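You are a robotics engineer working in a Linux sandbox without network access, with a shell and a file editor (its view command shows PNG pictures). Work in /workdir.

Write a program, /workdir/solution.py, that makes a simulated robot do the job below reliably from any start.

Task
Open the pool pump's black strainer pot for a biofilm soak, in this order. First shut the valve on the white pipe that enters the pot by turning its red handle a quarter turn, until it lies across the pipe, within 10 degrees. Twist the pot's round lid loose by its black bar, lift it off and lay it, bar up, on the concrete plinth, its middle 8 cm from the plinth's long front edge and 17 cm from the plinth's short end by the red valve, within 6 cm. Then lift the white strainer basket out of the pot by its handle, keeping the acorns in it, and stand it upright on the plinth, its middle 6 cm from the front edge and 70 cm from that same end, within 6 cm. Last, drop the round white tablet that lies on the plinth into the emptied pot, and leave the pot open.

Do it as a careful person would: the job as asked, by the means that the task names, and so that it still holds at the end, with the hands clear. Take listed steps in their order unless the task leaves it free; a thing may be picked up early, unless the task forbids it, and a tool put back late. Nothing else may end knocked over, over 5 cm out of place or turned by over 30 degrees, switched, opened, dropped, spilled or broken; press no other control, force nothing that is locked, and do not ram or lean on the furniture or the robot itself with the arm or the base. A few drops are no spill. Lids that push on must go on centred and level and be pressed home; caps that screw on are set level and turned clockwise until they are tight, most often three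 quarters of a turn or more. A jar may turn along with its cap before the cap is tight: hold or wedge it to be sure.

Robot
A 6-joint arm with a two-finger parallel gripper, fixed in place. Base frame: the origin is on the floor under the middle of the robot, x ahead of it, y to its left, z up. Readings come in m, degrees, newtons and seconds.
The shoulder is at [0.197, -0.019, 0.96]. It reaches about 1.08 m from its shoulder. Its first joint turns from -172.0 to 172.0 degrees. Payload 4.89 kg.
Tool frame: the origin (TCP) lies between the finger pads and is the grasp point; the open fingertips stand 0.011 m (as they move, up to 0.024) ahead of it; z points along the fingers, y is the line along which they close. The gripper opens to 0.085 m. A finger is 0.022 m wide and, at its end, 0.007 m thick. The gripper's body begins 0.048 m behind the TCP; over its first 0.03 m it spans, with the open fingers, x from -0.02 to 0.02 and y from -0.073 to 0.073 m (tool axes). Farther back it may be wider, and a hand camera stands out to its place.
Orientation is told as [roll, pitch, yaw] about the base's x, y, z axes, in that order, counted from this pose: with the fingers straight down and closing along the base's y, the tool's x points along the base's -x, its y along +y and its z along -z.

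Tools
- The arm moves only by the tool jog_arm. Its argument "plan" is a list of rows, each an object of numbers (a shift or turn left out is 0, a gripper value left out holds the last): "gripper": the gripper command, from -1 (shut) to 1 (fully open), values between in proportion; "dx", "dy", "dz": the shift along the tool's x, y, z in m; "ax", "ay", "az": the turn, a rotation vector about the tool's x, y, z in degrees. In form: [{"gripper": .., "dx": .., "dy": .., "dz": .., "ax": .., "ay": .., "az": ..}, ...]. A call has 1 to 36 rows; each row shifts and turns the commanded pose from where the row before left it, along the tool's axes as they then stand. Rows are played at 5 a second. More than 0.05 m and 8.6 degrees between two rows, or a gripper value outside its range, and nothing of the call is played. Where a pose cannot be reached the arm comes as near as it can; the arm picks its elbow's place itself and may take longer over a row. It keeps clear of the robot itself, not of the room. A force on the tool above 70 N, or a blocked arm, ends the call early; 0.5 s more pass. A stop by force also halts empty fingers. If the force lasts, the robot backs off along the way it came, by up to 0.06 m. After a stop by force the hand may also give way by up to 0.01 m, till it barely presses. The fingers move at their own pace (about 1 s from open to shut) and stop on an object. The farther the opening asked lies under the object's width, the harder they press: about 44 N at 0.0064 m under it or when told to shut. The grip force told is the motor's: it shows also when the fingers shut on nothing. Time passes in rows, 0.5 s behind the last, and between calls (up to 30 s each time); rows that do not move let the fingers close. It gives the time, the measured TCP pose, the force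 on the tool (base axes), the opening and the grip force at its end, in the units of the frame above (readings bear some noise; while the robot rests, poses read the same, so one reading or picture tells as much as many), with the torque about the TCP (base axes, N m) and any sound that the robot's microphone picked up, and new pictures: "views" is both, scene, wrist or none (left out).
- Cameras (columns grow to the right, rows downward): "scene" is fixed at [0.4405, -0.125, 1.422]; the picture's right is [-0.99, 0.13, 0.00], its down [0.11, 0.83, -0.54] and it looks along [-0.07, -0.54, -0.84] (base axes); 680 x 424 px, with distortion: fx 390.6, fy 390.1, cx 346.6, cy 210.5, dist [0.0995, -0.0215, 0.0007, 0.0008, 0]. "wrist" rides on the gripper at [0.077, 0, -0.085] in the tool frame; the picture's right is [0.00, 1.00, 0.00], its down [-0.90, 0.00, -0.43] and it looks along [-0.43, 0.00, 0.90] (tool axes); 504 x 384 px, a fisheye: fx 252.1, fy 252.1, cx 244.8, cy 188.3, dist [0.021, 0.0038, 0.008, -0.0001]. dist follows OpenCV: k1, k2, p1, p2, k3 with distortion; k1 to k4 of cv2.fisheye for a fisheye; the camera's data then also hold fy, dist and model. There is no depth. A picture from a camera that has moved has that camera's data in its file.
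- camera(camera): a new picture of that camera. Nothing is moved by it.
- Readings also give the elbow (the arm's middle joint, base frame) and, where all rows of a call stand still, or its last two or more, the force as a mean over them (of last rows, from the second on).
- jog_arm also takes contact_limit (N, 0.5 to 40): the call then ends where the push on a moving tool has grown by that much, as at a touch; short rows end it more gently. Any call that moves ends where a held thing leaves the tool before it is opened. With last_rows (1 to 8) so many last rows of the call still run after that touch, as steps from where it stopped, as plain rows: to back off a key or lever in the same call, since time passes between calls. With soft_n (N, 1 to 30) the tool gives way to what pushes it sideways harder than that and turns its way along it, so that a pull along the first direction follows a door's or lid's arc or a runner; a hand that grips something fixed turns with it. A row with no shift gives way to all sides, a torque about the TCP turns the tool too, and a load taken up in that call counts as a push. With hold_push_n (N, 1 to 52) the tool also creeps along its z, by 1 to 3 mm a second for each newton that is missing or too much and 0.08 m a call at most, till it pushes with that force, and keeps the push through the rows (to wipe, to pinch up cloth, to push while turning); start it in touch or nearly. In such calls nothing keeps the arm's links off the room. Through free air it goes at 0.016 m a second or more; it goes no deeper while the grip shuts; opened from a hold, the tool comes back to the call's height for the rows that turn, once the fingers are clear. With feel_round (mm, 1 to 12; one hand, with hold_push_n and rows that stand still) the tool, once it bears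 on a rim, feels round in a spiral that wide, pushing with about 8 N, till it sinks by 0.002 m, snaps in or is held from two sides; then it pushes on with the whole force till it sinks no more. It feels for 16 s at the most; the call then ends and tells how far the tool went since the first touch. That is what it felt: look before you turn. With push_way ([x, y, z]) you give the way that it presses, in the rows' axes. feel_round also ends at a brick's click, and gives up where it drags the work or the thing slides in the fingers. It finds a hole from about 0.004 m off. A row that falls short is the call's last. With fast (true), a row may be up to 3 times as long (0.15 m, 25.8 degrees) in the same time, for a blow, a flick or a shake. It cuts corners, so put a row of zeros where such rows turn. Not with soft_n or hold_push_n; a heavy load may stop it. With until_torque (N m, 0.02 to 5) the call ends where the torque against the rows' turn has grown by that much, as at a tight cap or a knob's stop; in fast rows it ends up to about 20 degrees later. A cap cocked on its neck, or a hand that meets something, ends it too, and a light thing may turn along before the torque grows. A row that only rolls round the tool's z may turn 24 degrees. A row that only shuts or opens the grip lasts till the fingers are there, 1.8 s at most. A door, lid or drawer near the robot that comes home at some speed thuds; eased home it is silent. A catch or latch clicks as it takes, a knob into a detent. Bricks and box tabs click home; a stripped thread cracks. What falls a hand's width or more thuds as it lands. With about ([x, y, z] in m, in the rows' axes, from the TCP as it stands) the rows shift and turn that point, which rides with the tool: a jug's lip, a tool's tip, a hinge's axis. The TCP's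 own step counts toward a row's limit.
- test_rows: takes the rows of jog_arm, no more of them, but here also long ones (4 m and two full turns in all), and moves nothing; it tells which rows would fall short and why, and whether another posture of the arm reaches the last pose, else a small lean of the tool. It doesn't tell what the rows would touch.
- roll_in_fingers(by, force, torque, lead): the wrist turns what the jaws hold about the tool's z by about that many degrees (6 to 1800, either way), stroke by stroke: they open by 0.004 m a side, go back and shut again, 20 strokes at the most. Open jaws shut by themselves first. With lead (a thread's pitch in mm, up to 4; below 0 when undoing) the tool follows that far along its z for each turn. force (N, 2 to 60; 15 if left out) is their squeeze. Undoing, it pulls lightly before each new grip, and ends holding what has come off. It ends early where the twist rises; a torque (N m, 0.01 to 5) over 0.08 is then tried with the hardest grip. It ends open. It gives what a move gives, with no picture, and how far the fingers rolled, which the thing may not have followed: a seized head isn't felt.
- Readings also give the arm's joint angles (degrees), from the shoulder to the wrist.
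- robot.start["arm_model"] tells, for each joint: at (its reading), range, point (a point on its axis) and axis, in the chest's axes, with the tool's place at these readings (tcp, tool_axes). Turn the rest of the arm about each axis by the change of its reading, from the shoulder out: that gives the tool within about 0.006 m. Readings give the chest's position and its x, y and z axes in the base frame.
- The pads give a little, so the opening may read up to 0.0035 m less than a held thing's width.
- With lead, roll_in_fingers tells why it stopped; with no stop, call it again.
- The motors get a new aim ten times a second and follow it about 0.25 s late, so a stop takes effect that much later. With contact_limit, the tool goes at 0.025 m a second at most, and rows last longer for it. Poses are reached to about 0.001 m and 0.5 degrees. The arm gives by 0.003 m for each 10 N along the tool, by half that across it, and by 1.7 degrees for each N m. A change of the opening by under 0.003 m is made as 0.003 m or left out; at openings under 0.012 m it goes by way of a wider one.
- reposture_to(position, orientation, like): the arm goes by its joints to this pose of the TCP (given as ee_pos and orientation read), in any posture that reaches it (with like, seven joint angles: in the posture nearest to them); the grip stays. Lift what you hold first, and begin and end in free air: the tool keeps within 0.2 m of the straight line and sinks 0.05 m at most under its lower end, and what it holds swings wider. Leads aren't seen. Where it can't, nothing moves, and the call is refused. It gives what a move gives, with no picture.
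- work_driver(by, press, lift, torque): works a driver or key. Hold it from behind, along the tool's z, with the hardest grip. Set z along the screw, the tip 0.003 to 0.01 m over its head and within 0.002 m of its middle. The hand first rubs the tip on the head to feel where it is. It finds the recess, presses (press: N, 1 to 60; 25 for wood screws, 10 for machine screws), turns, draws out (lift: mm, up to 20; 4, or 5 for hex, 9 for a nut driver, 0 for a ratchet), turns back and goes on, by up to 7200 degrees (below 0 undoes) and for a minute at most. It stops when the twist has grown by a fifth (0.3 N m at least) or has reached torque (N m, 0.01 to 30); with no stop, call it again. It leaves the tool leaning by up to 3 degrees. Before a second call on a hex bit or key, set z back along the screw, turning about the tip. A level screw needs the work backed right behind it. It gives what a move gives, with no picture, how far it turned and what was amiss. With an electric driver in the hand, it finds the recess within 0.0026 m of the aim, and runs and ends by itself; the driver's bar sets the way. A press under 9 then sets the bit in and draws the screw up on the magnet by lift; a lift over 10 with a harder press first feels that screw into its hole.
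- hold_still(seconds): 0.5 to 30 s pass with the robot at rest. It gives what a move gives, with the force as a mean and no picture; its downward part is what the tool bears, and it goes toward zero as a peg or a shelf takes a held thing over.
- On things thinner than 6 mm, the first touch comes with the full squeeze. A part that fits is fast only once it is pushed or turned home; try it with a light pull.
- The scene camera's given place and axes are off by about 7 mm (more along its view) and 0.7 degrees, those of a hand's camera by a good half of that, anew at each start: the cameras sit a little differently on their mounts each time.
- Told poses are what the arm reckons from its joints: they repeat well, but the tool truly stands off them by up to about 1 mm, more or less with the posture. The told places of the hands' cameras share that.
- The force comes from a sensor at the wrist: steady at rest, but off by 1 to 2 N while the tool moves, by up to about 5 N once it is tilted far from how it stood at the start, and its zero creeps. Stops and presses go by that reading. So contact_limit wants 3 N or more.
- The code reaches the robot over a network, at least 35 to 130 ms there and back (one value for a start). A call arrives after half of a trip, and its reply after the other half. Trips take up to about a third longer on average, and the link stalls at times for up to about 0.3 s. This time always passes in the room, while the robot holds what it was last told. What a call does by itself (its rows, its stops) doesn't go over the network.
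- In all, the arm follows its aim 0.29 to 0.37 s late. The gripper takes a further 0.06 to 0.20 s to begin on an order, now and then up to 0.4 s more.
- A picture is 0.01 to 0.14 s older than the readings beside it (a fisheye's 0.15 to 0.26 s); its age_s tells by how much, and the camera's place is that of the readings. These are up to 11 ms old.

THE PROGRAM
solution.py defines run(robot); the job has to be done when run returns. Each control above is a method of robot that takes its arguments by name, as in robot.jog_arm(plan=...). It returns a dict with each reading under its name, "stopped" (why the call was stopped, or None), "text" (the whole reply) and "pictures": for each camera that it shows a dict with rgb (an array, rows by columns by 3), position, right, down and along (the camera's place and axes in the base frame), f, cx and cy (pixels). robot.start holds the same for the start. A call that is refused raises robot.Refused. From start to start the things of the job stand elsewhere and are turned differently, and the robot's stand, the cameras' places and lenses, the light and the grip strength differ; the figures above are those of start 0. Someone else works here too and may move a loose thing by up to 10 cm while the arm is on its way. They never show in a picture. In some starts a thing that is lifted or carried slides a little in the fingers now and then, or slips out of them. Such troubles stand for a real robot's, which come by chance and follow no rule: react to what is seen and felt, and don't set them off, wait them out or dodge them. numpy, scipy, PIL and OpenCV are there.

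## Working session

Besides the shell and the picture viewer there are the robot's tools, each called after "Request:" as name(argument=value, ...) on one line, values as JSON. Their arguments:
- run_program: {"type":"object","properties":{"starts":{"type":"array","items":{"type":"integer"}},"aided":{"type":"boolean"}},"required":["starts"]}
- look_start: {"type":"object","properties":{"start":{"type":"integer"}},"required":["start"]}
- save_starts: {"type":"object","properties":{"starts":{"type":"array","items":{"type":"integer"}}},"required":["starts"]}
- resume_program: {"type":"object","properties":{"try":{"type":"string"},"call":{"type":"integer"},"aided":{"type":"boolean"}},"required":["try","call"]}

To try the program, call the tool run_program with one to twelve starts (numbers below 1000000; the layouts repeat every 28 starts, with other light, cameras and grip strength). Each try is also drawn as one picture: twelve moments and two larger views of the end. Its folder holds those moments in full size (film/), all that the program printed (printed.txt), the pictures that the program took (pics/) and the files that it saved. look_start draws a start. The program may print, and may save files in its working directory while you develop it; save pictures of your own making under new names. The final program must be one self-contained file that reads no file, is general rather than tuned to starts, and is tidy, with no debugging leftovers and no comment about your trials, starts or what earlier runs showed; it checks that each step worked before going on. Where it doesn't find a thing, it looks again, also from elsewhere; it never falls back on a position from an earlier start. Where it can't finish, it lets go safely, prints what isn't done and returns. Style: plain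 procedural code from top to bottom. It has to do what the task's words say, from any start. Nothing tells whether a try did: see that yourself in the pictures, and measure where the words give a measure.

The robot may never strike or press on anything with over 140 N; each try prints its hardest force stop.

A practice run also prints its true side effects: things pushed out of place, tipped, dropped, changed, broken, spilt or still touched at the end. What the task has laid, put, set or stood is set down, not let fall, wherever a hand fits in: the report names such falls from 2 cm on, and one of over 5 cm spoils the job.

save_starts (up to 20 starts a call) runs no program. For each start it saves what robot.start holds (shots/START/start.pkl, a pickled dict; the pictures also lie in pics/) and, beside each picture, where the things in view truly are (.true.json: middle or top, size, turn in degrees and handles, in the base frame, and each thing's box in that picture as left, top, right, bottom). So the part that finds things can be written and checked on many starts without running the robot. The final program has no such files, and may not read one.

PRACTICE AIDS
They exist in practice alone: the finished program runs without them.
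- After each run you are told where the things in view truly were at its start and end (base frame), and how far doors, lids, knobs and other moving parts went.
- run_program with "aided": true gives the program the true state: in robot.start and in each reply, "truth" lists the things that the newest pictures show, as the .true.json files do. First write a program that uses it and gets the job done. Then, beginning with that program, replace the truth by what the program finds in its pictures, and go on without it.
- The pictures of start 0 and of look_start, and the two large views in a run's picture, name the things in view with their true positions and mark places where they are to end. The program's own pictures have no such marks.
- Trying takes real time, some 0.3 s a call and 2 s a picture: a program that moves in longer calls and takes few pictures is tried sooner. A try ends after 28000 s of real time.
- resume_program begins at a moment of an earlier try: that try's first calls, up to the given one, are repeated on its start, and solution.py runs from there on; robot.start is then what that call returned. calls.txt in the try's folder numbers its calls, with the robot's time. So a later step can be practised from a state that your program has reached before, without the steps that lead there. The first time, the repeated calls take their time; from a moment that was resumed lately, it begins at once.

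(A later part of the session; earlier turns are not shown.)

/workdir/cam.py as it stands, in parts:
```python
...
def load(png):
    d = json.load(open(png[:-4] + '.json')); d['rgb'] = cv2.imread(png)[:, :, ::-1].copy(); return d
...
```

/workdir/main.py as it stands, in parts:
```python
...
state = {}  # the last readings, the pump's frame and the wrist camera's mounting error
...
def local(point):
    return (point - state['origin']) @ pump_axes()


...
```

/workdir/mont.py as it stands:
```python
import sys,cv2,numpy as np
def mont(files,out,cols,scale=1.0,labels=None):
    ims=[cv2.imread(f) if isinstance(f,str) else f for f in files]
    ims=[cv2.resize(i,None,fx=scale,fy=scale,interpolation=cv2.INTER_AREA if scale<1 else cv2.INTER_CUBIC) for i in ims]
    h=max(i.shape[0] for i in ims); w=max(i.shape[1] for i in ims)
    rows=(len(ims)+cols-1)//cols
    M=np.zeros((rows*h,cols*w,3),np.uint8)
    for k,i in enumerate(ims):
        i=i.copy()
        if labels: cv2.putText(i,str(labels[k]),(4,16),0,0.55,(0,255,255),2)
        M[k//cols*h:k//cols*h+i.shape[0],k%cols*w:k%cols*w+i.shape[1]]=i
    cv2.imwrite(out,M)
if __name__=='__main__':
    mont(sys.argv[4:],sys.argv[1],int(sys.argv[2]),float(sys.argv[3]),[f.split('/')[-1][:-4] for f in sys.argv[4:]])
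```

```bash
cd /workdir && cat dbg.py && ls runs runs/008_start0 runs/008_start0/pics && cat runs/008_start0/printed.txt
```

```text
# ======== development logging only ========
_run = run
class _Spy:
    def __init__(s, r):
        s.r = r; s.start = r.start; s.Refused = r.Refused; s.n = 0; s.f = open('calls_log.txt', 'w'); s.pics = []
    def __getattr__(s, name):
        fn = getattr(s.r, name)
        def call(**kw):
            import inspect
            r = fn(**kw); s.n += 1
            who = '>'.join(f.function for f in inspect.stack()[1:7][::-1] if f.function not in ('run', 'jog', '<module>'))[-50:]
            if 'ee_pos' in r:
                p = np.array(r['ee_pos']); p = local(p) if 'origin' in state else p
                snd = [l for l in r['text'].split('\n') if 'sound' in l or 'heard' in l]
                print(s.n, r['time_s'], who, len(kw.get('plan', [])), p.round(4), r['orientation'], 'F', r['force'], 'T', r['ft_torque'], 'gap', r['finger_gap'], r['grasp_force'], 'el', r['joint angles'][3], r['joint angles'][6], snd or '', r['stopped'] or '', file=s.f, flush=True)
                if r['stopped'] and 'changed by as much' not in r['stopped'] or snd: print('   !!', s.n, who, r['stopped'], snd)
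            if r.get('pictures'):
                T = [t for t in r.get('truth') or [] if 'centre' in t and t['name'] not in ('pump plinth',)]
                if 'origin' in state:
                    print('      truth', [(t['name'][-6:], local(np.array(t['centre'])).round(3).tolist(), t.get('yaw', t.get('now')), t.get('tilt')) for t in T if t['name'] not in ('acorn', 'feeder cap', 'feed valve')], file=s.f, flush=True)
                s.pics.append((s.n, who, {k: np.array(v) if k != 'reading' else None for k, v in state.items()}, r['pictures'], T))
            return r
        return call
def run(robot):
    import pickle
    spy = _Spy(robot)
    try: _run(spy)
    finally: pickle.dump(spy.pics, open('pics.pkl', 'wb'))
runs:
003_start0
004_start0
005_start0
006_start0
007_start0
007_start10
008_start0
008_start10

runs/008_start0:
calls.txt
calls_log.txt
film
film.png
pics
pics.pkl
printed.txt
solution.py

runs/008_start0/pics:
000_scene.json
000_scene.png
000_wrist.json
000_wrist.png
002_wrist.json
002_wrist.png
005_wrist.json
005_wrist.png
008_wrist.json
008_wrist.png
017_wrist.json
017_wrist.png
019_wrist.json
019_wrist.png
038_wrist.json
038_wrist.png
041_wrist.json
041_wrist.png
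074_wrist.json
074_wrist.png
076_wrist.json
076_wrist.png
095_wrist.json
095_wrist.png
098_wrist.json
098_wrist.png
102_wrist.json
102_wrist.png
113_wrist.json
113_wrist.png
117_wrist.json
117_wrist.png
127_wrist.json
127_wrist.png
   round 0.0785 0.83
   bar 0.37 46.0 0.009
   rough [ 0.4172 -0.7399  0.4204] 44.373270699469956
   round 0.0785 0.82
   bar 0.37 45.0 0.007
   round 0.0785 0.82
   bar 0.49 45.0 0.0
   edge 0.153 0.006
   edge 0.349 0.008
   fine [ 0.417  -0.7424  0.4209] 44.7 [ 0.0012  0.0005 -0.0017] 0.196 0.426
Done: finding the pump
   valve [0.2132 0.0003 0.231 ] -0.1
   valve [ 0.2111 -0.0018  0.231 ] -86.7
Done: shutting the valve
   round 0.0785 0.76
   bar 0.47 45.0 0.0
   lid [-2.00e-04  1.00e-04  2.55e-01] 45.0
   down True [0.     0.0002 0.0084]
   round 0.0785 0.88
   bar 0.45 135.0 0.0
   lid [0.2453 0.1328 0.0325] 135.0
Done: laying the lid aside
   round 0.0675 0.59
   bar 0.78 45.0 0.001
   basket [-0.0006  0.001   0.2239] 45.0
   down True [ 0.0003 -0.0001  0.0013]
   round 0.0675 0.68
   bar 0.44 134.0 0.0
   basket [-0.2581  0.1591  0.1964] 134.0
Done: standing the basket aside
   tablet 0.87 [-0.449  0.147  0.02 ]
   tablet at [-0.4486  0.1469  0.02  ]
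   plan (60, 40, np.float64(0.0107), np.float64(0.0034))
   tablet 0.82 [-0.447  0.148  0.02 ]
   shift [-0.0005  0.0011  0.    ]
   !! 85 drop_tablet>pick_tablet>move>glide stopped in row 5: the held thing left the tool; the commanded pose is now the measured one []
   tablet 0.88 [-0.427  0.183  0.02 ]
   tablet at [-0.4262  0.1827  0.02  ]
   plan (80, 40, np.float64(0.0296), np.float64(0.0251))
   tablet 0.81 [-0.426  0.186  0.02 ]
   shift [-0.0018  0.0015  0.    ]
   tablet 0.86 [-0.466  0.121  0.02 ]
   tablet at [-0.4665  0.1198  0.02  ]
   plan None
Stopped, as the hand cannot get at the tablet. Not done: dropping the tablet in
```

```bash
cd /workdir && sed -n 303,456p main.py
```

```text
    step = np.linalg.norm(np.median(image[:, 4:] - image[:, :-4], axis=0), axis=-1)
    print('   edge', round(step.max(), 3), round(np.median(step), 3))  # DEV
    return offsets[step.argmax() + 2] if step.max() > 4 * np.median(step) else None


def find_lid(picture, near, reach, rises=(0,)):
    """The middle of the lid's ring and the bearing of its bar, or None."""
    ring = find_round(picture, near, reach, LID_OUTLINE, 0.5, rises)
    bar = ring is not None and find_bar(picture, ring + (BAR_OVER_RING - 0.004) * UP, 0.11, BAR_WIDTH, -1)
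    return (ring, bar[1]) if bar else None


def find_basket(picture, near, reach, rises=(0,)):
    """The middle of the top of the basket's bail and its bearing, or None."""
    rim = find_round(picture, near, reach, BASKET_OUTLINE, 0.25, rises)
    return None if rim is None else find_bar(picture, rim + BAIL_OVER_RIM * UP, 0.07, BAIL_WIDTH, 1)


def find_tablet(picture, near, reach):
    """The middle of the top of the tablet, lying at the height of `near`; or None."""
    score, middle = match_outline(picture, near, reach, TABLET_OUTLINE)
    print('   tablet', round(score, 2), local(middle).round(3))  # DEV
    return fit_circle(picture, middle, *TABLET_OUTLINE[0])[0] if score > 0.6 else None


# ---------------------------------------------------------------- survey

def spot_valve(robot):
    """Finds the red handle roughly, swinging the hand round the base until two views agree on it."""
    start, axes = tool_pose()
    rays = [red_ray(picture) for picture in robot.start['pictures'].values()]
    for swing in (25, 50, 75, 0, -25, -50, None):
        point = crossing([ray for ray in rays if ray])
        if point is not None:
            return point
        if swing is None:
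            raise RuntimeError('the red valve handle is not to be seen')
        while abs(wrap(bearing(start) + swing - bearing(tool_pose()[0]), -180)) > 2:
            now = bearing(tool_pose()[0])
            way = now + np.clip(wrap(bearing(start) + swing - now, -180), -25, 25)
            move(robot, 0.5 * heading(way) + start[2] * UP, hand(way + 180 - state['yaw']))
        rays = [red_ray(robot.camera(camera='scene')['pictures']['scene']),
                *[ray for ray in rays[1:] if ray][-2:], red_ray(look(robot))]


def find_pump(robot):
    """Sets the pump's frame roughly from the valve and the lid."""
    valve = spot_valve(robot)
    inward = bearing(-valve)
    for back, height in ((0.08, 0.27), (0.02, 0.3), (0.14, 0.33)):
        move(robot, valve + back * heading(inward) + height * UP, hand(inward - state['yaw']))
        picture = look(robot)
        handle = find_handle(picture, valve)
        lid = handle and find_lid(picture, handle[0] + (LID_RING_Z - HANDLE_Z) * UP, VALVE_U + 0.06,
                                  np.arange(-0.05, 0.051, 0.01))
        handle = lid and find_handle(picture, valve + (lid[0][2] - LID_RING_Z + HANDLE_Z - valve[2]) * UP)
        if handle and abs(np.linalg.norm(handle[0] - lid[0]) - VALVE_U) < 0.03:
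            state.update(origin=lid[0] - LID_RING_Z * UP, yaw=bearing(handle[0] - lid[0]))
            return
    raise RuntimeError('the strainer pot is not to be seen')


def calibrate(robot):
    """Fixes the pot's place and the camera's mounting error from two sides of the lid and a touch on its bar."""
    views = []
    for side in (90, 0, 45, -45):
        travel(robot, at(0, 0, 0.36), side)
        picture = look(robot)
        lid = find_lid(picture, at(0, 0, LID_RING_Z), 0.05, np.arange(-0.021, 0.022, 0.007))
        if lid:
            views.append((lid[0], camera_axes(picture)))
        if len(views) == 2:
            break
    else:
        raise RuntimeError('the lid is not to be seen')
    terms = np.vstack([np.c_[np.eye(3)[:, :2], -axes] for _, axes in views])
    seen = np.concatenate([ring for ring, _ in views])
    heights = np.tile(UP, 2)
    ring = np.linalg.lstsq(terms, seen - heights * seen[2], rcond=None)[0]
    state['origin'] = np.array([*ring[:2], seen[2] - LID_RING_Z])

    set_opening(robot, 0)
    bar_top = LID_RING_Z + BAR_OVER_RING + SHUT_TIP
    move(robot, at(0, 0, bar_top + 0.025), speed=0.08)
    if not feel(robot, at(0, 0, bar_top - 0.018), 0.01, 4):
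        raise RuntimeError("the lid's bar is not where it was seen")
    ring_z = tool_pose()[0][2] - SHUT_TIP - BAR_OVER_RING
    fit = np.linalg.lstsq(terms, seen - heights * ring_z, rcond=None)[0]
    state.update(origin=np.array([*fit[:2], ring_z - LID_RING_Z]), mount_error=fit[2:])
    rise(robot, 0.36)
    set_opening(robot, FULL_OPENING)


def measure_plinth(robot):
    """Sets the pipe's direction and finds the plinth's front edge and short end."""
    for u, v, z in ((0.22, 0.03, 0.44), (0.28, 0.0, 0.38), (0.16, 0.08, 0.48)):
        travel(robot, at(u, v, z), 90)
        picture = look(robot)
        handle = find_handle(picture, at(VALVE_U, 0, HANDLE_Z))
        if not handle:
            continue
        state['yaw'] = bearing(handle[0] - state['origin'])
        along, forward, _ = pump_axes().T
        front = find_edge(picture, at(0.1, 0.1, 0), at(0.36, 0.1, 0), forward)
        end = find_edge(picture, at(0.37, 0.06, 0), at(0.37, 0.18, 0), along)
        if front and end:
            state.update(front=0.1 + front, end=0.37 + end)
            return
    raise RuntimeError("the plinth's edges are not to be seen")


# ---------------------------------------------------------------- valve

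def read_valve(robot):
    """The valve's hub and its handle's angle from the pipe (0 open, -90 shut)."""
    for side, z in ((135, 0.34), (90, 0.38), (180, 0.4)):
        travel(robot, at(VALVE_U, 0, z) - 0.06 * hand(side)[:, 0], side)
        handle = find_handle(look(robot), at(VALVE_U, 0, HANDLE_Z))
        if handle:
            return handle[0], wrap(handle[1] - state['yaw'], -180)
    raise RuntimeError('the red valve handle is not to be seen')


def turn_handle(robot, hub):
    """Swings the gripped handle clockwise about its hub until it lies across the pipe."""
    for _ in range(10):
        position, axes = tool_pose()
        arm = bearing(position - hub)
        left = wrap(arm - state['yaw'], -180) + 89.5
        if left < 1 or np.linalg.norm(state['reading']['force']) > 55:
            return
        rows = [relief(heading(arm + 90))] + [{'az': float(min(left, 15) / 4)}] * 4
        if not jog(robot, rows, about=[*map(float, ((hub - position) @ axes)[:2]), 0.0]):
            return


def shut_valve(robot):
    for attempt in range(ATTEMPTS + 1):
        hub, angle = read_valve(robot)
        print('   valve', local(hub).round(4), round(angle, 1))  # DEV
        if abs(angle + 90) < 6:
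            return
        if attempt == ATTEMPTS:
            raise RuntimeError('the valve does not shut')
        grasp = hub + 0.055 * heading(state['yaw'] + angle) + 0.006 * UP
        set_opening(robot, 0.05)
        travel(robot, grasp + 0.045 * UP, angle + 180)
        if not feel(robot, grasp):
            set_opening(robot, 0)
            if holds(HANDLE_WIDTH):
                turn_handle(robot, hub)
            set_opening(robot, 0.05)
        rise(robot, 0.32)
```

```bash
cd /workdir && sed -n '/^95 /,$p' runs/008_start0/calls_log.txt | cut -c1-330; echo; sed -n '/^7[4-9] /,/^95 /p' runs/008_start0/calls_log.txt | cut -c1-330 | head -50
```

```text
95 181.8 drop_tablet>pick_tablet>set_opening 1 [-0.4249  0.1915  0.0258] [0.3, -40.0, -55.5] F [1.9, 0.8, -1.6] T [-0.2, 0.12, -0.22] gap 0.0 28.1 el 31.8 -49.2  
96 183.7 drop_tablet>pick_tablet>set_opening 1 [-0.4249  0.1916  0.0258] [0.3, -40.0, -55.5] F [1.7, 0.7, -1.4] T [-0.17, 0.11, -0.2] gap 0.0715 0.2 el 31.8 -49.2  
97 185.8 drop_tablet>pick_tablet>move>glide 7 [-0.4154  0.2408  0.0867] [0.2, -40.1, -55.5] F [2.0, 0.2, -2.0] T [-0.13, 0.1, -0.2] gap 0.0715 0.0 el 55.0 -52.6  
98 188.9 drop_tablet>pick_tablet>move>glide 12 [-0.4159  0.2426  0.3092] [0.3, -40.0, -55.6] F [2.3, 0.6, -1.2] T [-0.14, 0.17, -0.24] gap 0.0715 0.1 el 71.8 -52.8  
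99 190.8 locate_tablet>over_pump>travel>move>glide 6 [-0.3798  0.1894  0.3107] [0.1, -0.1, -45.2] F [0.9, -0.9, -1.0] T [0.12, 0.14, -0.03] gap 0.0715 0.2 el 40.7 -56.7  
100 191.6 drop_tablet>locate_tablet>look 1 [-0.3801  0.1896  0.3108] [0.1, -0.2, -45.2] F [0.5, 0.4, -1.1] T [-0.06, 0.1, -0.01] gap 0.0715 0.0 el 40.7 -56.6  
      truth [(' valve', [0.211, -0.013, 0.227], -86.6, None), ('er lid', [0.245, 0.134, 0.025], 135.0, 0), ('basket', [-0.258, 0.157, 0.098], 134.0, 0), ('tablet', [-0.467, 0.118, 0.009], -55.0, 0)]

74 140.4 stand_basket>locate_basket>look 1 [-0.2585  0.1582  0.3294] [-0.1, 0.1, -45.1] F [0.1, -0.6, -1.3] T [0.07, 0.02, 0.0] gap 0.0372 0.1 el 61.0 -50.0  
      truth [(' valve', [0.211, -0.013, 0.227], -86.6, None), ('er lid', [0.245, 0.134, 0.025], 135.0, 0), ('basket', [-0.258, 0.157, 0.098], 134.0, 0), ('tablet', [-0.449, 0.145, 0.009], -59.0, 0)]
75 142.2 locate_tablet>over_pump>travel>move>glide 4 [-0.3802  0.1901  0.3098] [0.1, 0.1, -45.4] F [0.4, -0.5, -1.1] T [0.07, 0.06, -0.01] gap 0.0372 0.1 el 40.6 -56.4  
76 143.1 drop_tablet>locate_tablet>look 1 [-0.38    0.1901  0.3098] [0.1, 0.1, -45.6] F [0.4, -0.4, -1.0] T [0.06, 0.07, 0.0] gap 0.0372 0.1 el 40.7 -56.3  
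      truth [(' valve', [0.211, -0.013, 0.227], -86.6, None), ('er lid', [0.245, 0.134, 0.025], 135.0, 0), ('basket', [-0.258, 0.157, 0.098], 134.0, 0), ('tablet', [-0.449, 0.145, 0.009], -59.0, 0)]
77 144.4 drop_tablet>pick_tablet>set_opening 1 [-0.38    0.1901  0.3098] [0.1, 0.1, -45.6] F [0.4, -0.3, -1.1] T [0.05, 0.07, -0.01] gap 0.0725 0.0 el 40.7 -56.3  
78 146.7 drop_tablet>pick_tablet>move>glide 8 [-0.4188  0.1998  0.3108] [0.1, -40.0, -75.1] F [0.7, 0.9, -1.6] T [-0.21, 0.02, -0.13] gap 0.0725 0.2 el 70.4 -27.7  
79 149.3 drop_tablet>pick_tablet>move>glide 10 [-0.4198  0.1981  0.0867] [0.2, -40.0, -75.0] F [0.7, 1.2, -1.9] T [-0.28, 0.01, -0.14] gap 0.0725 0.1 el 51.1 -27.7  
80 150.2 drop_tablet>pick_tablet>look 1 [-0.4198  0.1982  0.0869] [0.2, -40.0, -75.0] F [0.8, 1.1, -1.5] T [-0.24, 0.01, -0.14] gap 0.0725 0.1 el 51.1 -27.7  
      truth [(' valve', [0.211, -0.013, 0.227], -86.6, None), ('er lid', [0.245, 0.134, 0.025], 135.0, 0), ('basket', [-0.258, 0.157, 0.098], 134.0, 0), ('tablet', [-0.449, 0.145, 0.009], -59.0, 0)]
81 151.5 drop_tablet>pick_tablet>move>glide 3 [-0.4314  0.1765  0.056 ] [0.2, -39.9, -75.1] F [0.8, 0.7, -1.9] T [-0.23, 0.04, -0.13] gap 0.0725 0.0 el 38.4 -26.8  
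82 153.8 drop_tablet>pick_tablet>feel>glide 8 [-0.4438  0.1538  0.0254] [0.2, -39.9, -75.0] F [1.2, 0.7, -1.7] T [-0.21, 0.08, -0.16] gap 0.0725 0.0 el 17.3 -25.9  
83 155.9 drop_tablet>pick_tablet>set_opening 1 [-0.4438  0.1539  0.0256] [0.2, -40.0, -75.1] F [1.1, 0.9, -1.5] T [-0.21, 0.06, -0.16] gap 0.0499 42.7 el 17.5 -25.8  
84 158.0 drop_tablet>pick_tablet>move>glide 7 [-0.4181  0.1983  0.086 ] [0.1, -40.1, -75.1] F [1.2, 0.6, -2.1] T [-0.18, 0.07, -0.18] gap 0.0499 42.3 el 51.5 -27.6  
85 159.3 drop_tablet>pick_tablet>move>glide 12 [-0.4183  0.1993  0.1683] [-0.2, -40.4, -75.0] F [0.8, 0.9, -1.8] T [-0.22, 0.03, -0.13] gap 0.0235 0.9 el 61.3 -27.5  stopped in row 5: the held thing left the tool; the commanded pose is now the measured one
86 165.8 drop_tablet>pick_tablet>move>glide 29 [-0.4191  0.1985  0.3098] [-0.1, -40.3, -75.1] F [1.5, 0.4, -2.0] T [-0.2, 0.1, -0.2] gap 0.0 35.4 el 70.2 -27.5  
87 168.1 locate_tablet>over_pump>travel>move>glide 8 [-0.379   0.1899  0.3102] [0.1, -0.2, -45.2] F [0.2, -0.4, -1.0] T [0.05, 0.05, 0.0] gap 0.0 35.8 el 41.2 -56.7  
88 169.0 drop_tablet>locate_tablet>look 1 [-0.3791  0.19    0.31  ] [0.1, -0.3, -45.3] F [0.0, -0.7, -0.5] T [0.08, 0.01, 0.0] gap 0.0 35.7 el 41.3 -56.6  
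      truth [(' valve', [0.211, -0.013, 0.227], -86.6, None), ('er lid', [0.245, 0.134, 0.025], 135.0, 0), ('basket', [-0.258, 0.157, 0.098], 134.0, 0), ('tablet', [-0.426, 0.182, 0.009], -61.0, 0)]
89 170.9 drop_tablet>pick_tablet>set_opening 1 [-0.379   0.1899  0.3101] [-0.2, 0.0, -45.3] F [0.3, -0.5, -0.6] T [0.04, 0.05, 0.01] gap 0.072 0.1 el 41.2 -56.5  
90 172.8 drop_tablet>pick_tablet>move>glide 6 [-0.4163  0.2409  0.3105] [0.2, -40.1, -55.5] F [1.6, 0.5, -1.4] T [-0.13, 0.1, -0.21] gap 0.072 0.2 el 71.5 -52.6  
91 175.5 drop_tablet>pick_tablet>move>glide 10 [-0.4152  0.2426  0.0858] [0.3, -40.1, -55.5] F [1.6, 1.0, -1.2] T [-0.16, 0.12, -0.21] gap 0.072 0.1 el 55.1 -52.8  
92 176.4 drop_tablet>pick_tablet>look 1 [-0.415   0.2426  0.0858] [0.3, -40.0, -55.5] F [1.6, 0.8, -1.1] T [-0.13, 0.11, -0.2] gap 0.072 0.1 el 55.1 -52.7  
      truth [(' valve', [0.211, -0.013, 0.227], -86.6, None), ('er lid', [0.245, 0.134, 0.025], 135.0, 0), ('basket', [-0.258, 0.157, 0.098], 134.0, 0), ('tablet', [-0.426, 0.182, 0.009], -61.0, 0)]
93 177.7 drop_tablet>pick_tablet>move>glide 3 [-0.4203  0.2156  0.0555] [0.4, -40.0, -55.6] F [1.7, 1.6, -1.1] T [-0.24, 0.14, -0.25] gap 0.072 0.0 el 44.6 -50.9  
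94 179.9 drop_tablet>pick_tablet>feel>glide 8 [-0.4248  0.1915  0.0257] [0.3, -40.0, -55.5] F [1.7, 0.8, -1.5] T [-0.19, 0.11, -0.21] gap 0.072 0.0 el 31.8 -49.2  
95 181.8 drop_tablet>pick_tablet>set_opening 1 [-0.4249  0.1915  0.0258] [0.3, -40.0, -55.5] F [1.9, 0.8, -1.6] T [-0.2, 0.12, -0.22] gap 0.0 28.1 el 31.8 -49.2  
```

```bash
cd /workdir && cat runs/008_start0/calls.txt | sed -n '80,100p' | cut -c1-200; ls runs/008_start0/film; python3 mont.py v/a.png 3 1 runs/008_start0/pics/{095,098,102,113,117,127}_wrist.png
```

```text
80 150.2 s jog_arm
81 151.5 s jog_arm
82 153.8 s jog_arm
83 155.9 s jog_arm
84 158.0 s jog_arm
85 159.3 s jog_arm
86 165.8 s jog_arm
87 168.1 s jog_arm
88 169.0 s jog_arm
89 170.9 s jog_arm
90 172.8 s jog_arm
91 175.5 s jog_arm
92 176.4 s jog_arm
93 177.7 s jog_arm
94 179.9 s jog_arm
95 181.8 s jog_arm
96 183.7 s jog_arm
97 185.8 s jog_arm
98 188.9 s jog_arm
99 190.8 s jog_arm
100 191.6 s jog_arm
00_0s.png
01_20s.png
02_32s.png
03_49s.png
04_60s.png
05_78s.png
06_92s.png
07_109s.png
08_126s.png
09_150s.png
10_168s.png
11_192s.png
```

View /workdir/v/a.png

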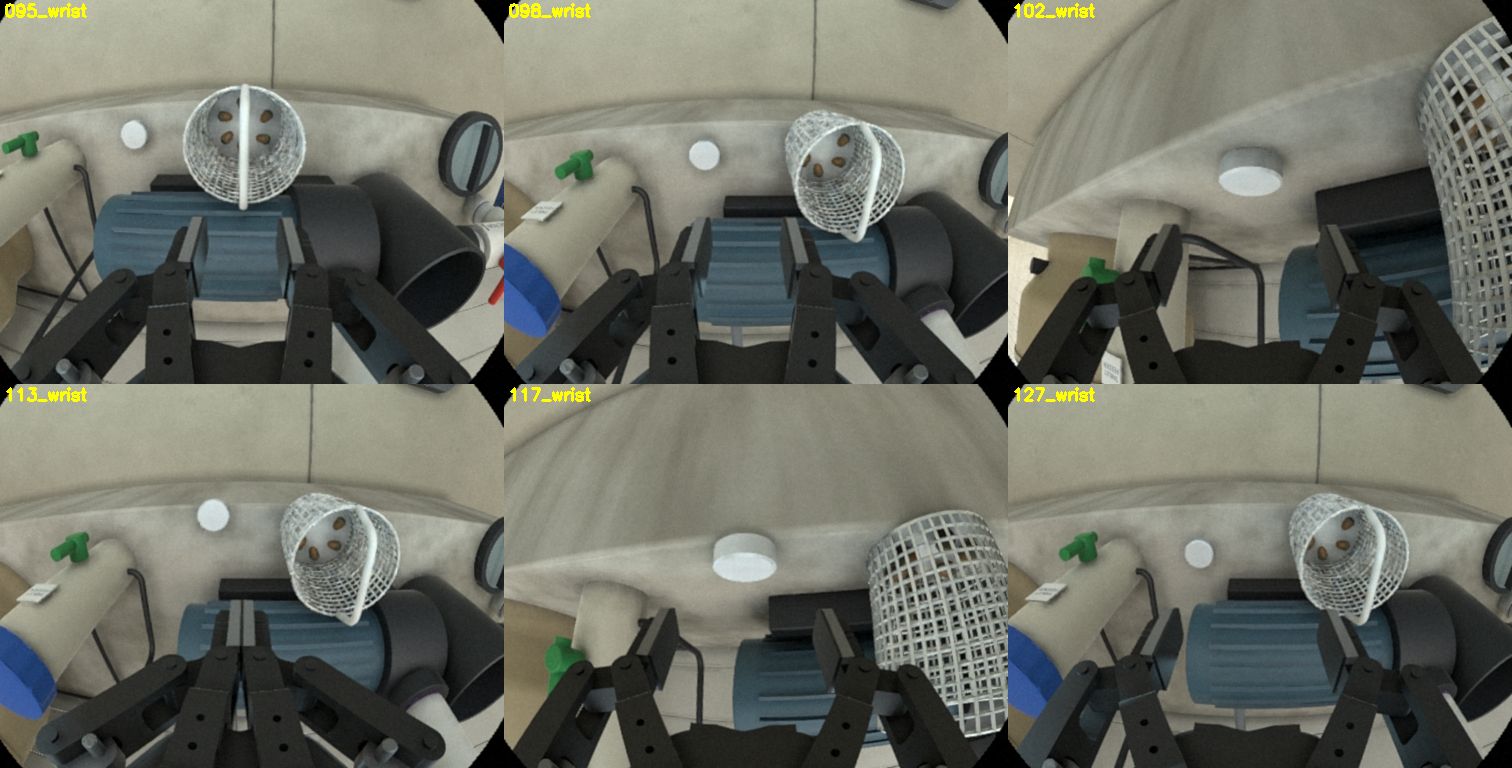

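```bash
cd /workdir && cat > solution.py <<'EOF'
import numpy as np
def show(r):
    for t in r.get('truth') or []:
        if 'tablet' in t['name']: print(r['time_s'], t)
def run(robot):
    r = robot.jog_arm(plan=[{}], views='both'); show(r); print(r['ee_pos'], r['finger_gap'])
    r = robot.jog_arm(plan=[{'gripper':0.3}], views='both'); show(r); print(r['ee_pos'], r['finger_gap'], r['grasp_force'])
    r = robot.jog_arm(plan=[{'gripper':-1}], views='both'); show(r); print(r['ee_pos'], r['finger_gap'], r['grasp_force'])
EOF
```

```text
(no output)
```

Request:
resume_program(try="runs/008_start0", call=94, aided=true)

```text
start 0: the program ran to its end; ended at 184 s after 3 calls; force stops 0; side effects: none; picture: runs/009_start0/film.png
truly, at the start (base frame, m): suction valve middle [0.575, -0.585, 0.648], turned to 0.0 degrees (shut -90.0, open 0.0); strainer lid middle [0.417, -0.743, 0.673], turned 45.0 degrees; pump plinth middle [0.11, -1.171, 0.21], turned 45.0 degrees; strainer basket middle [0.417, -0.743, 0.549], turned 45.0 degrees; pump plinth top [0.095, -0.873, 0.42], turned 45.0 degrees; pool tablet middle [-0.004, -0.955, 0.43], turned -59.0 degrees
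truly, at the end (base frame, m): suction valve middle [0.576, -0.603, 0.648], turned to -86.6 degrees (shut -90.0, open 0.0); strainer lid middle [0.497, -0.475, 0.446], turned 135.0 degrees; pump plinth middle [0.11, -1.171, 0.21], turned 45.0 degrees; strainer basket middle [0.123, -0.812, 0.519], turned 134.0 degrees; pump plinth top [0.095, -0.873, 0.42], turned 45.0 degrees; pool tablet middle [0.002, -0.987, 0.43], turned -55.0 degrees; acorn middle [0.09, -0.824, 0.432], turned -146.0 degrees; acorn middle [0.116, -0.846, 0.432], turned -86.0 degrees; acorn middle [0.096, -0.789, 0.432], turned 154.0 degrees; acorn middle [0.146, -0.841, 0.432], turned -26.0 degrees; acorn middle [0.136, -0.777, 0.432], turned 94.0 degrees; acorn middle [0.16, -0.806, 0.432], turned 34.0 degrees; feed valve middle [-0.143, -1.06, 0.526], turned to 0.0 degrees (shut 0.0, open 90.0); feeder cap middle [-0.092, -1.11, 0.707], turned 45.0 degrees
truly, parts that move: suction valve turns from -90 (shut) to 0 (open) degrees: 0 at the start, -86.6 to 0 on the way, -86.6 at the end; feed valve turns from 0 (shut) to 90 (open) degrees: 0 at the start, 0 to 0 on the way, 0 at the end
180.8 {'name': 'pool tablet', 'centre': [0.002, -0.987, 0.43], 'size': [0.05, 0.049, 0.02], 'yaw': -55.0, 'tilt': 0, 'foot_top_z': [0.42, 0.44]}
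[-0.0194, -0.9052, 0.4468] 0.072
182.1 {'name': 'pool tablet', 'centre': [0.002, -0.987, 0.43], 'size': [0.05, 0.049, 0.02], 'yaw': -55.0, 'tilt': 0, 'foot_top_z': [0.42, 0.44]}
[-0.0194, -0.9052, 0.4468] 0.0559 0.1
183.8 {'name': 'pool tablet', 'centre': [0.002, -0.987, 0.43], 'size': [0.05, 0.049, 0.02], 'yaw': -55.0, 'tilt': 0, 'foot_top_z': [0.42, 0.44]}
[-0.0194, -0.9052, 0.4468] 0.0 36.1
```

```bash
cd /workdir && cat kin.py && cat t2.py && python3 - <<'EOF'
import pickle, numpy as np
s = pickle.load(open('shots/0/start.pkl','rb'))
for k,v in s['arm_model'].items(): print(k, v)
print(s['chest position'])
for i in range(20):
    s = pickle.load(open(f'shots/{i}/start.pkl','rb'))
    print(i, s['chest position'], s['arm_model']['point'][0], s['arm_model']['axis'][0], s['ee_pos'])
EOF
```

```text
import numpy as np, pickle
from scipy.spatial.transform import Rotation as Rot
from base import *
d0 = pickle.load(open('shots/0/start.pkl', 'rb')); AM = d0['arm_model']; CH = np.array(d0['chest position'])
def fk(q):
    R = np.eye(3); t = np.zeros(3); pts = []; axs = []
    for i in range(7):
        a = np.array(AM['axis'][i]); p = np.array(AM['point'][i])
        pts.append(R @ p + t + CH); axs.append(R @ a)
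        if not a.any(): continue
        Ri = Rot.from_rotvec(a / np.linalg.norm(a) * np.radians(q[i] - AM['at'][i])).as_matrix()
        t = R @ (p - Ri @ p) + t; R = R @ Ri
    return R @ np.array(AM['tcp']) + t + CH, R @ np.array(AM['tool_axes']).T, np.array(pts), np.array(axs)
def ik(p, R, q):
    q = np.array(q, float); lo, hi = np.array(AM['range']).T
    for _ in range(80):
        t, Rt, pts, axs = fk(q)
        e = np.r_[p - t, 0.3 * Rot.from_matrix(R @ Rt.T).as_rotvec()]
        if np.linalg.norm(e) < 1e-4: break
        J = np.vstack([np.cross(axs, t - pts).T, 0.3 * axs.T])
        dq = J.T @ np.linalg.solve(J @ J.T + 1e-4 * np.eye(6), e)
        q = np.clip(q + np.degrees(dq) * min(1, 0.4 / np.abs(dq).max()), lo, hi)
    return q, np.linalg.norm(e)
if __name__ == '__main__':
    for q, p in (([-124.9, 70.2, 0.0, 77.4, 157.6, 45.7, -75.8], [-0.1134, -0.779, 0.6193]), ([-59.1, 71.7, 0.0, 89.6, 161.4, 90.0, -14.1], [0.4983, -0.4711, 0.4798]), ([-103.0, 70.6, 0.0, 35.5, 106.1, 90.2, -58.0], [-0.0075, -0.885, 0.7504])):
        print(fk(q)[0] - p)
    U = np.array([1, 1, 0]) / 2 ** .5; V = np.array([-1, 1, 0]) / 2 ** .5; Z = np.array([0, 0, 1.0])
    for tab in ([-0.004, -0.955], [-0.009, -0.934], [0.082, -0.933], [0.06, -0.876], [0.073, -0.836]):
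        print(tab)
        for az in (75, 90, 105, 120, 135, 150, 165):
            line = []
            for tilt in (0, 10, 15, 20, 25, 30, 35, 40, 45, 50, 55, 60):
                Rt = axes_down(az); Rt = Rot.from_rotvec(-Rt[:, 1] * np.radians(tilt)).as_matrix() @ Rt
                if tilt and Rt[:, 2] @ axes_down(az)[:, 0] > 0: Rt = Rot.from_rotvec(axes_down(az)[:, 1] * np.radians(tilt)).as_matrix() @ axes_down(az)
                q, e = ik(np.array([*tab, 0.437]), Rt, [-105.9, 66.8, 0.0, 48.1, 114.6, 90.0, -61.0])
                line.append(f'{q[3]:4.0f}' if e < 1e-3 else f' x{e*1000:<2.0f}')
            print('  az', az, ' '.join(line))
import main as M, pickle, json, numpy as np, time, types
for s in range(20):
    d=pickle.load(open(f'shots/{s}/start.pkl','rb'))
    T={}
    for c in ('scene','wrist'):
        for t in json.load(open(f'shots/{s}/pics/000_{c}.true.json'))['things']:
            if 'centre' in t: T[t['name']]=np.array(t['centre'])
    M.state.update(origin=np.r_[T['strainer lid'][:2],0.42],yaw=45.,front=0.2,end=0.43,basket=np.array([-0.255,0.158]))
    t=time.time(); print(s,M.local(T['pool tablet']).round(3),end=' ')
    g=M.plan_tablet_grasp(types.SimpleNamespace(start=d),T['pool tablet']+0.01*M.UP,0.072)
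from kin import *
q,e=ik(*g,[-105.9, 66.8, 0.0, 48.1, 114.6, 90.0, -61.0]); print(q,e,0.817*(1-np.cos(np.radians(q[3]/2))),time.time()-t, M.hand(90,30).round(2))
at [-97.79, 22.17, 0.0, 90.8, 113.03, 90.0, -97.7]
range [[-170.0, 170.0], [-95.0, 112.0], [0.0, 0.0], [2.0, 164.0], [-66.0, 273.0], [-170.0, 170.0], [-175.0, 175.0]]
point [[0.06, 0.0, 0.0], [0.1967, -0.0187, 0.0], [0.1967, -0.0187, 0.0], [0.0452, -0.1598, 0.3936], [-0.0037, -0.5174, 0.2406], [0.1222, -0.5346, 0.2406], [0.1086, -0.6338, 0.1407]]
axis [[0.0, 0.0, 1.0], [0.9908, -0.1355, 0.0], [0.0, 0.0, 0.0], [0.9908, -0.1355, 0.0], [-0.9908, 0.1355, 0.0], [0.1355, 0.9908, -0.001], [-0.0002, -0.001, -1.0]]
slides [False, False, False, False, False, False, False]
tcp [0.1086, -0.634, -0.0013]
tool_axes [[-1.0, 0.0014, 0.0002], [0.0014, 1.0, -0.001], [-0.0002, -0.001, -1.0]]
[0.0001, 0.0, 0.9599]
0 [0.0001, 0.0, 0.9599] [0.06, 0.0, 0.0] [0.0, 0.0, 1.0] [0.1085, -0.634, 0.9587]
1 [0.0001, 0.0001, 0.9601] [0.06, 0.0, 0.0] [0.0, 0.0, 1.0] [0.223, -0.383, 0.9004]
2 [0.0, 0.0001, 0.9602] [0.06, 0.0, 0.0] [0.0, 0.0, 1.0] [0.0174, -0.4518, 0.8829]
3 [-0.0003, -0.0, 0.9599] [0.06, 0.0, 0.0] [0.0, 0.0, 1.0] [0.4464, -0.1181, 0.9098]
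4 [0.0, 0.0, 0.96] [0.06, 0.0, 0.0] [0.0, 0.0, 1.0] [0.481, -0.1039, 0.8951]
5 [0.0001, 0.0001, 0.9601] [0.06, 0.0, 0.0] [0.0, 0.0, 1.0] [0.4911, -0.2547, 0.9413]
6 [0.0, 0.0001, 0.96] [0.06, 0.0, 0.0] [0.0, 0.0, 1.0] [0.2117, -0.4207, 0.8841]
7 [0.0, 0.0002, 0.9599] [0.06, 0.0, 0.0] [0.0, 0.0, 1.0] [0.1651, -0.5035, 0.9465]
8 [0.0001, 0.0001, 0.9601] [0.06, 0.0, 0.0] [0.0, 0.0, 1.0] [0.5387, -0.3466, 0.9062]
9 [0.0, -0.0001, 0.9599] [0.06, 0.0, 0.0] [0.0, 0.0, 1.0] [0.4994, -0.3731, 0.9616]
10 [-0.0, 0.0001, 0.96] [0.06, 0.0, 0.0] [0.0, 0.0, 1.0] [0.4116, -0.1965, 0.9832]
11 [0.0001, -0.0, 0.96] [0.06, 0.0, 0.0] [0.0, 0.0, 1.0] [0.5217, -0.1525, 0.9261]
12 [0.0, 0.0, 0.96] [0.06, 0.0, 0.0] [0.0, 0.0, 1.0] [0.5498, -0.3056, 0.8848]
13 [0.0001, -0.0001, 0.9599] [0.06, 0.0, 0.0] [0.0, 0.0, 1.0] [0.4443, -0.0954, 0.9738]
14 [-0.0002, -0.0001, 0.96] [0.06, 0.0, 0.0] [0.0, 0.0, 1.0] [0.5341, -0.1413, 0.9752]
15 [0.0001, -0.0, 0.96] [0.06, 0.0, 0.0] [0.0, 0.0, 1.0] [0.2119, -0.5941, 0.9029]
16 [0.0001, 0.0, 0.96] [0.06, 0.0, 0.0] [0.0, 0.0, 1.0] [0.4438, -0.1692, 0.9646]
17 [-0.0001, 0.0, 0.96] [0.06, 0.0, 0.0] [0.0, 0.0, 1.0] [0.3734, -0.4952, 0.9765]
18 [-0.0, -0.0, 0.96] [0.06, 0.0, 0.0] [0.0, 0.0, 1.0] [0.0112, -0.448, 0.9238]
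19 [-0.0002, 0.0002, 0.9601] [0.06, 0.0, 0.0] [0.0, 0.0, 1.0] [0.4515, -0.1954, 0.8992]
```

```bash
cd /workdir && python3 - <<'EOF'
import main as M, pickle, json, numpy as np
for s in range(20):
    d=pickle.load(open(f'shots/{s}/start.pkl','rb'))
    T={}
    for c in ('scene','wrist'):
        for t in json.load(open(f'shots/{s}/pics/000_{c}.true.json'))['things']:
            if 'centre' in t: T[t['name']]=np.array(t['centre'])
    M.state.update(origin=np.r_[T['strainer lid'][:2],0.42],yaw=45.)
    tb=T['pool tablet']
    print(s,'pot',T['strainer lid'][:2],'tab',tb,M.local(tb).round(3),'dist',np.linalg.norm(tb-[0.06,0,0.96]).round(3),'dist sh',np.linalg.norm(tb-[0.197,-0.019,0.96]).round(3), 'robot in pump frame', M.local(np.array([0.06,0,0.42])).round(2))
EOF
python3 t2.py
```

```text
0 pot [ 0.417 -0.743] tab [-0.004 -0.955  0.43 ] [-0.448  0.148  0.01 ] dist 1.094 dist sh 1.094 robot in pump frame [0.27 0.78 0.  ]
1 pot [ 0.453 -0.707] tab [ 0.064 -0.868  0.43 ] [-0.389  0.161  0.01 ] dist 1.017 dist sh 1.01 robot in pump frame [0.22 0.78 0.  ]
2 pot [ 0.382 -0.707] tab [-0.038 -0.921  0.43 ] [-0.448  0.146  0.01 ] dist 1.067 dist sh 1.072 robot in pump frame [0.27 0.73 0.  ]
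3 pot [ 0.488 -0.672] tab [ 0.097 -0.845  0.43 ] [-0.399  0.154  0.01 ] dist 0.998 dist sh 0.986 robot in pump frame [0.17 0.78 0.  ]
4 pot [ 0.417 -0.743] tab [-0.009 -0.934  0.43 ] [-0.436  0.166  0.01 ] dist 1.076 dist sh 1.077 robot in pump frame [0.27 0.78 0.  ]
5 pot [ 0.417 -0.742] tab [ 0.021 -0.896  0.43 ] [-0.389  0.171  0.01 ] dist 1.042 dist sh 1.04 robot in pump frame [0.27 0.78 0.  ]
6 pot [ 0.382 -0.707] tab [-0.054 -0.89   0.43 ] [-0.438  0.179  0.01 ] dist 1.042 dist sh 1.05 robot in pump frame [0.27 0.73 0.  ]
7 pot [ 0.453 -0.707] tab [ 0.02 -0.89  0.43] [-0.436  0.177  0.01 ] dist 1.037 dist sh 1.035 robot in pump frame [0.22 0.78 0.  ]
8 pot [ 0.488 -0.672] tab [ 0.1  -0.88  0.43] [-0.421  0.127  0.01 ] dist 1.028 dist sh 1.016 robot in pump frame [0.17 0.78 0.  ]
9 pot [ 0.523 -0.707] tab [ 0.132 -0.865  0.43 ] [-0.388  0.165  0.01 ] dist 1.017 dist sh 1.0 robot in pump frame [0.17 0.83 0.  ]
10 pot [ 0.452 -0.707] tab [ 0.095 -0.919  0.43 ] [-0.402  0.103  0.01 ] dist 1.061 dist sh 1.049 robot in pump frame [0.22 0.78 0.  ]
11 pot [ 0.452 -0.707] tab [ 0.088 -0.927  0.43 ] [-0.413  0.102  0.01 ] dist 1.068 dist sh 1.057 robot in pump frame [0.22 0.78 0.  ]
12 pot [ 0.382 -0.707] tab [ 0.021 -0.928  0.43 ] [-0.412  0.099  0.01 ] dist 1.069 dist sh 1.067 robot in pump frame [0.27 0.73 0.  ]
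13 pot [ 0.453 -0.707] tab [ 0.082 -0.933  0.43 ] [-0.422  0.103  0.01 ] dist 1.073 dist sh 1.063 robot in pump frame [0.22 0.78 0.  ]
14 pot [ 0.452 -0.707] tab [ 0.036 -0.923  0.43 ] [-0.447  0.141  0.01 ] dist 1.065 dist sh 1.06 robot in pump frame [0.22 0.78 0.  ]
15 pot [ 0.523 -0.707] tab [ 0.09  -0.902  0.43 ] [-0.444  0.168  0.01 ] dist 1.047 dist sh 1.035 robot in pump frame [0.17 0.83 0.  ]
16 pot [ 0.452 -0.636] tab [ 0.073 -0.836  0.43 ] [-0.409  0.127  0.01 ] dist 0.99 dist sh 0.982 robot in pump frame [0.17 0.73 0.  ]
17 pot [ 0.488 -0.672] tab [ 0.06  -0.876  0.43 ] [-0.447  0.158  0.01 ] dist 1.024 dist sh 1.017 robot in pump frame [0.17 0.78 0.  ]
18 pot [ 0.453 -0.707] tab [ 0.059 -0.935  0.43 ] [-0.44   0.117  0.01 ] dist 1.075 dist sh 1.067 robot in pump frame [0.22 0.78 0.  ]
19 pot [ 0.453 -0.707] tab [ 0.067 -0.889  0.43 ] [-0.402  0.144  0.01 ] dist 1.035 dist sh 1.027 robot in pump frame [0.22 0.78 0.  ]
0 [-0.448  0.148  0.01 ]    plan (60, 40, np.float64(0.0137), np.float64(0.0016))
1 [-0.389  0.161  0.01 ]    plan (110, 45, np.float64(0.0191), np.float64(0.0312))
2 [-0.448  0.146  0.01 ]    plan (70, 40, np.float64(0.0294), np.float64(0.0218))
3 [-0.399  0.154  0.01 ]    plan (120, 25, np.float64(0.0258), np.float64(0.0421))
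4 [-0.436  0.166  0.01 ]    plan (70, 40, np.float64(0.0252), np.float64(0.0141))
5 [-0.389  0.171  0.01 ]    plan (100, 45, np.float64(0.0184), np.float64(0.0174))
6 [-0.438  0.179  0.01 ]    plan (80, 35, np.float64(0.0395), np.float64(0.0366))
7 [-0.436  0.177  0.01 ]    plan (80, 30, np.float64(0.0352), np.float64(0.0426))
8 [-0.421  0.127  0.01 ]    plan (100, 40, np.float64(0.0312), np.float64(0.0407))
9 [-0.388  0.165  0.01 ]    plan (120, 35, np.float64(0.0199), np.float64(0.0249))
10 [-0.402  0.103  0.01 ]    plan (100, 40, np.float64(0.0089), np.float64(0.0048))
11 [-0.413  0.102  0.01 ]    plan (90, 40, np.float64(0.0101), np.float64(0.0097))
12 [-0.412  0.099  0.01 ]    plan (90, 40, np.float64(0.0089), np.float64(0.0036))
13 [-0.422  0.103  0.01 ]    plan (80, 40, np.float64(0.0073), np.float64(0.0139))
14 [-0.447  0.141  0.01 ]    plan (80, 40, np.float64(0.038), np.float64(0.0203))
15 [-0.444  0.168  0.01 ]    plan (80, 35, np.float64(0.0405), np.float64(0.04))
16 [-0.409  0.127  0.01 ]    plan (120, 25, np.float64(0.0253), np.float64(0.049))
17 [-0.447  0.158  0.01 ]    plan (80, 20, np.float64(0.0411), np.float64(0.0428))
18 [-0.44   0.117  0.01 ]    plan (70, 35, np.float64(0.0119), np.float64(0.0157))
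19 [-0.402  0.144  0.01 ]    plan (100, 45, np.float64(0.0202), np.float64(0.029))
[-109.95096834  101.96176548    0.           33.81898661  150.34052969
   46.93017195  -69.17114901] 1.0213474013625152e-05 0.03532266441460691 0.04248929023742676 [[-0.61  0.71  0.35]
 [ 0.61  0.71 -0.35]
 [-0.5  -0.   -0.87]]
```

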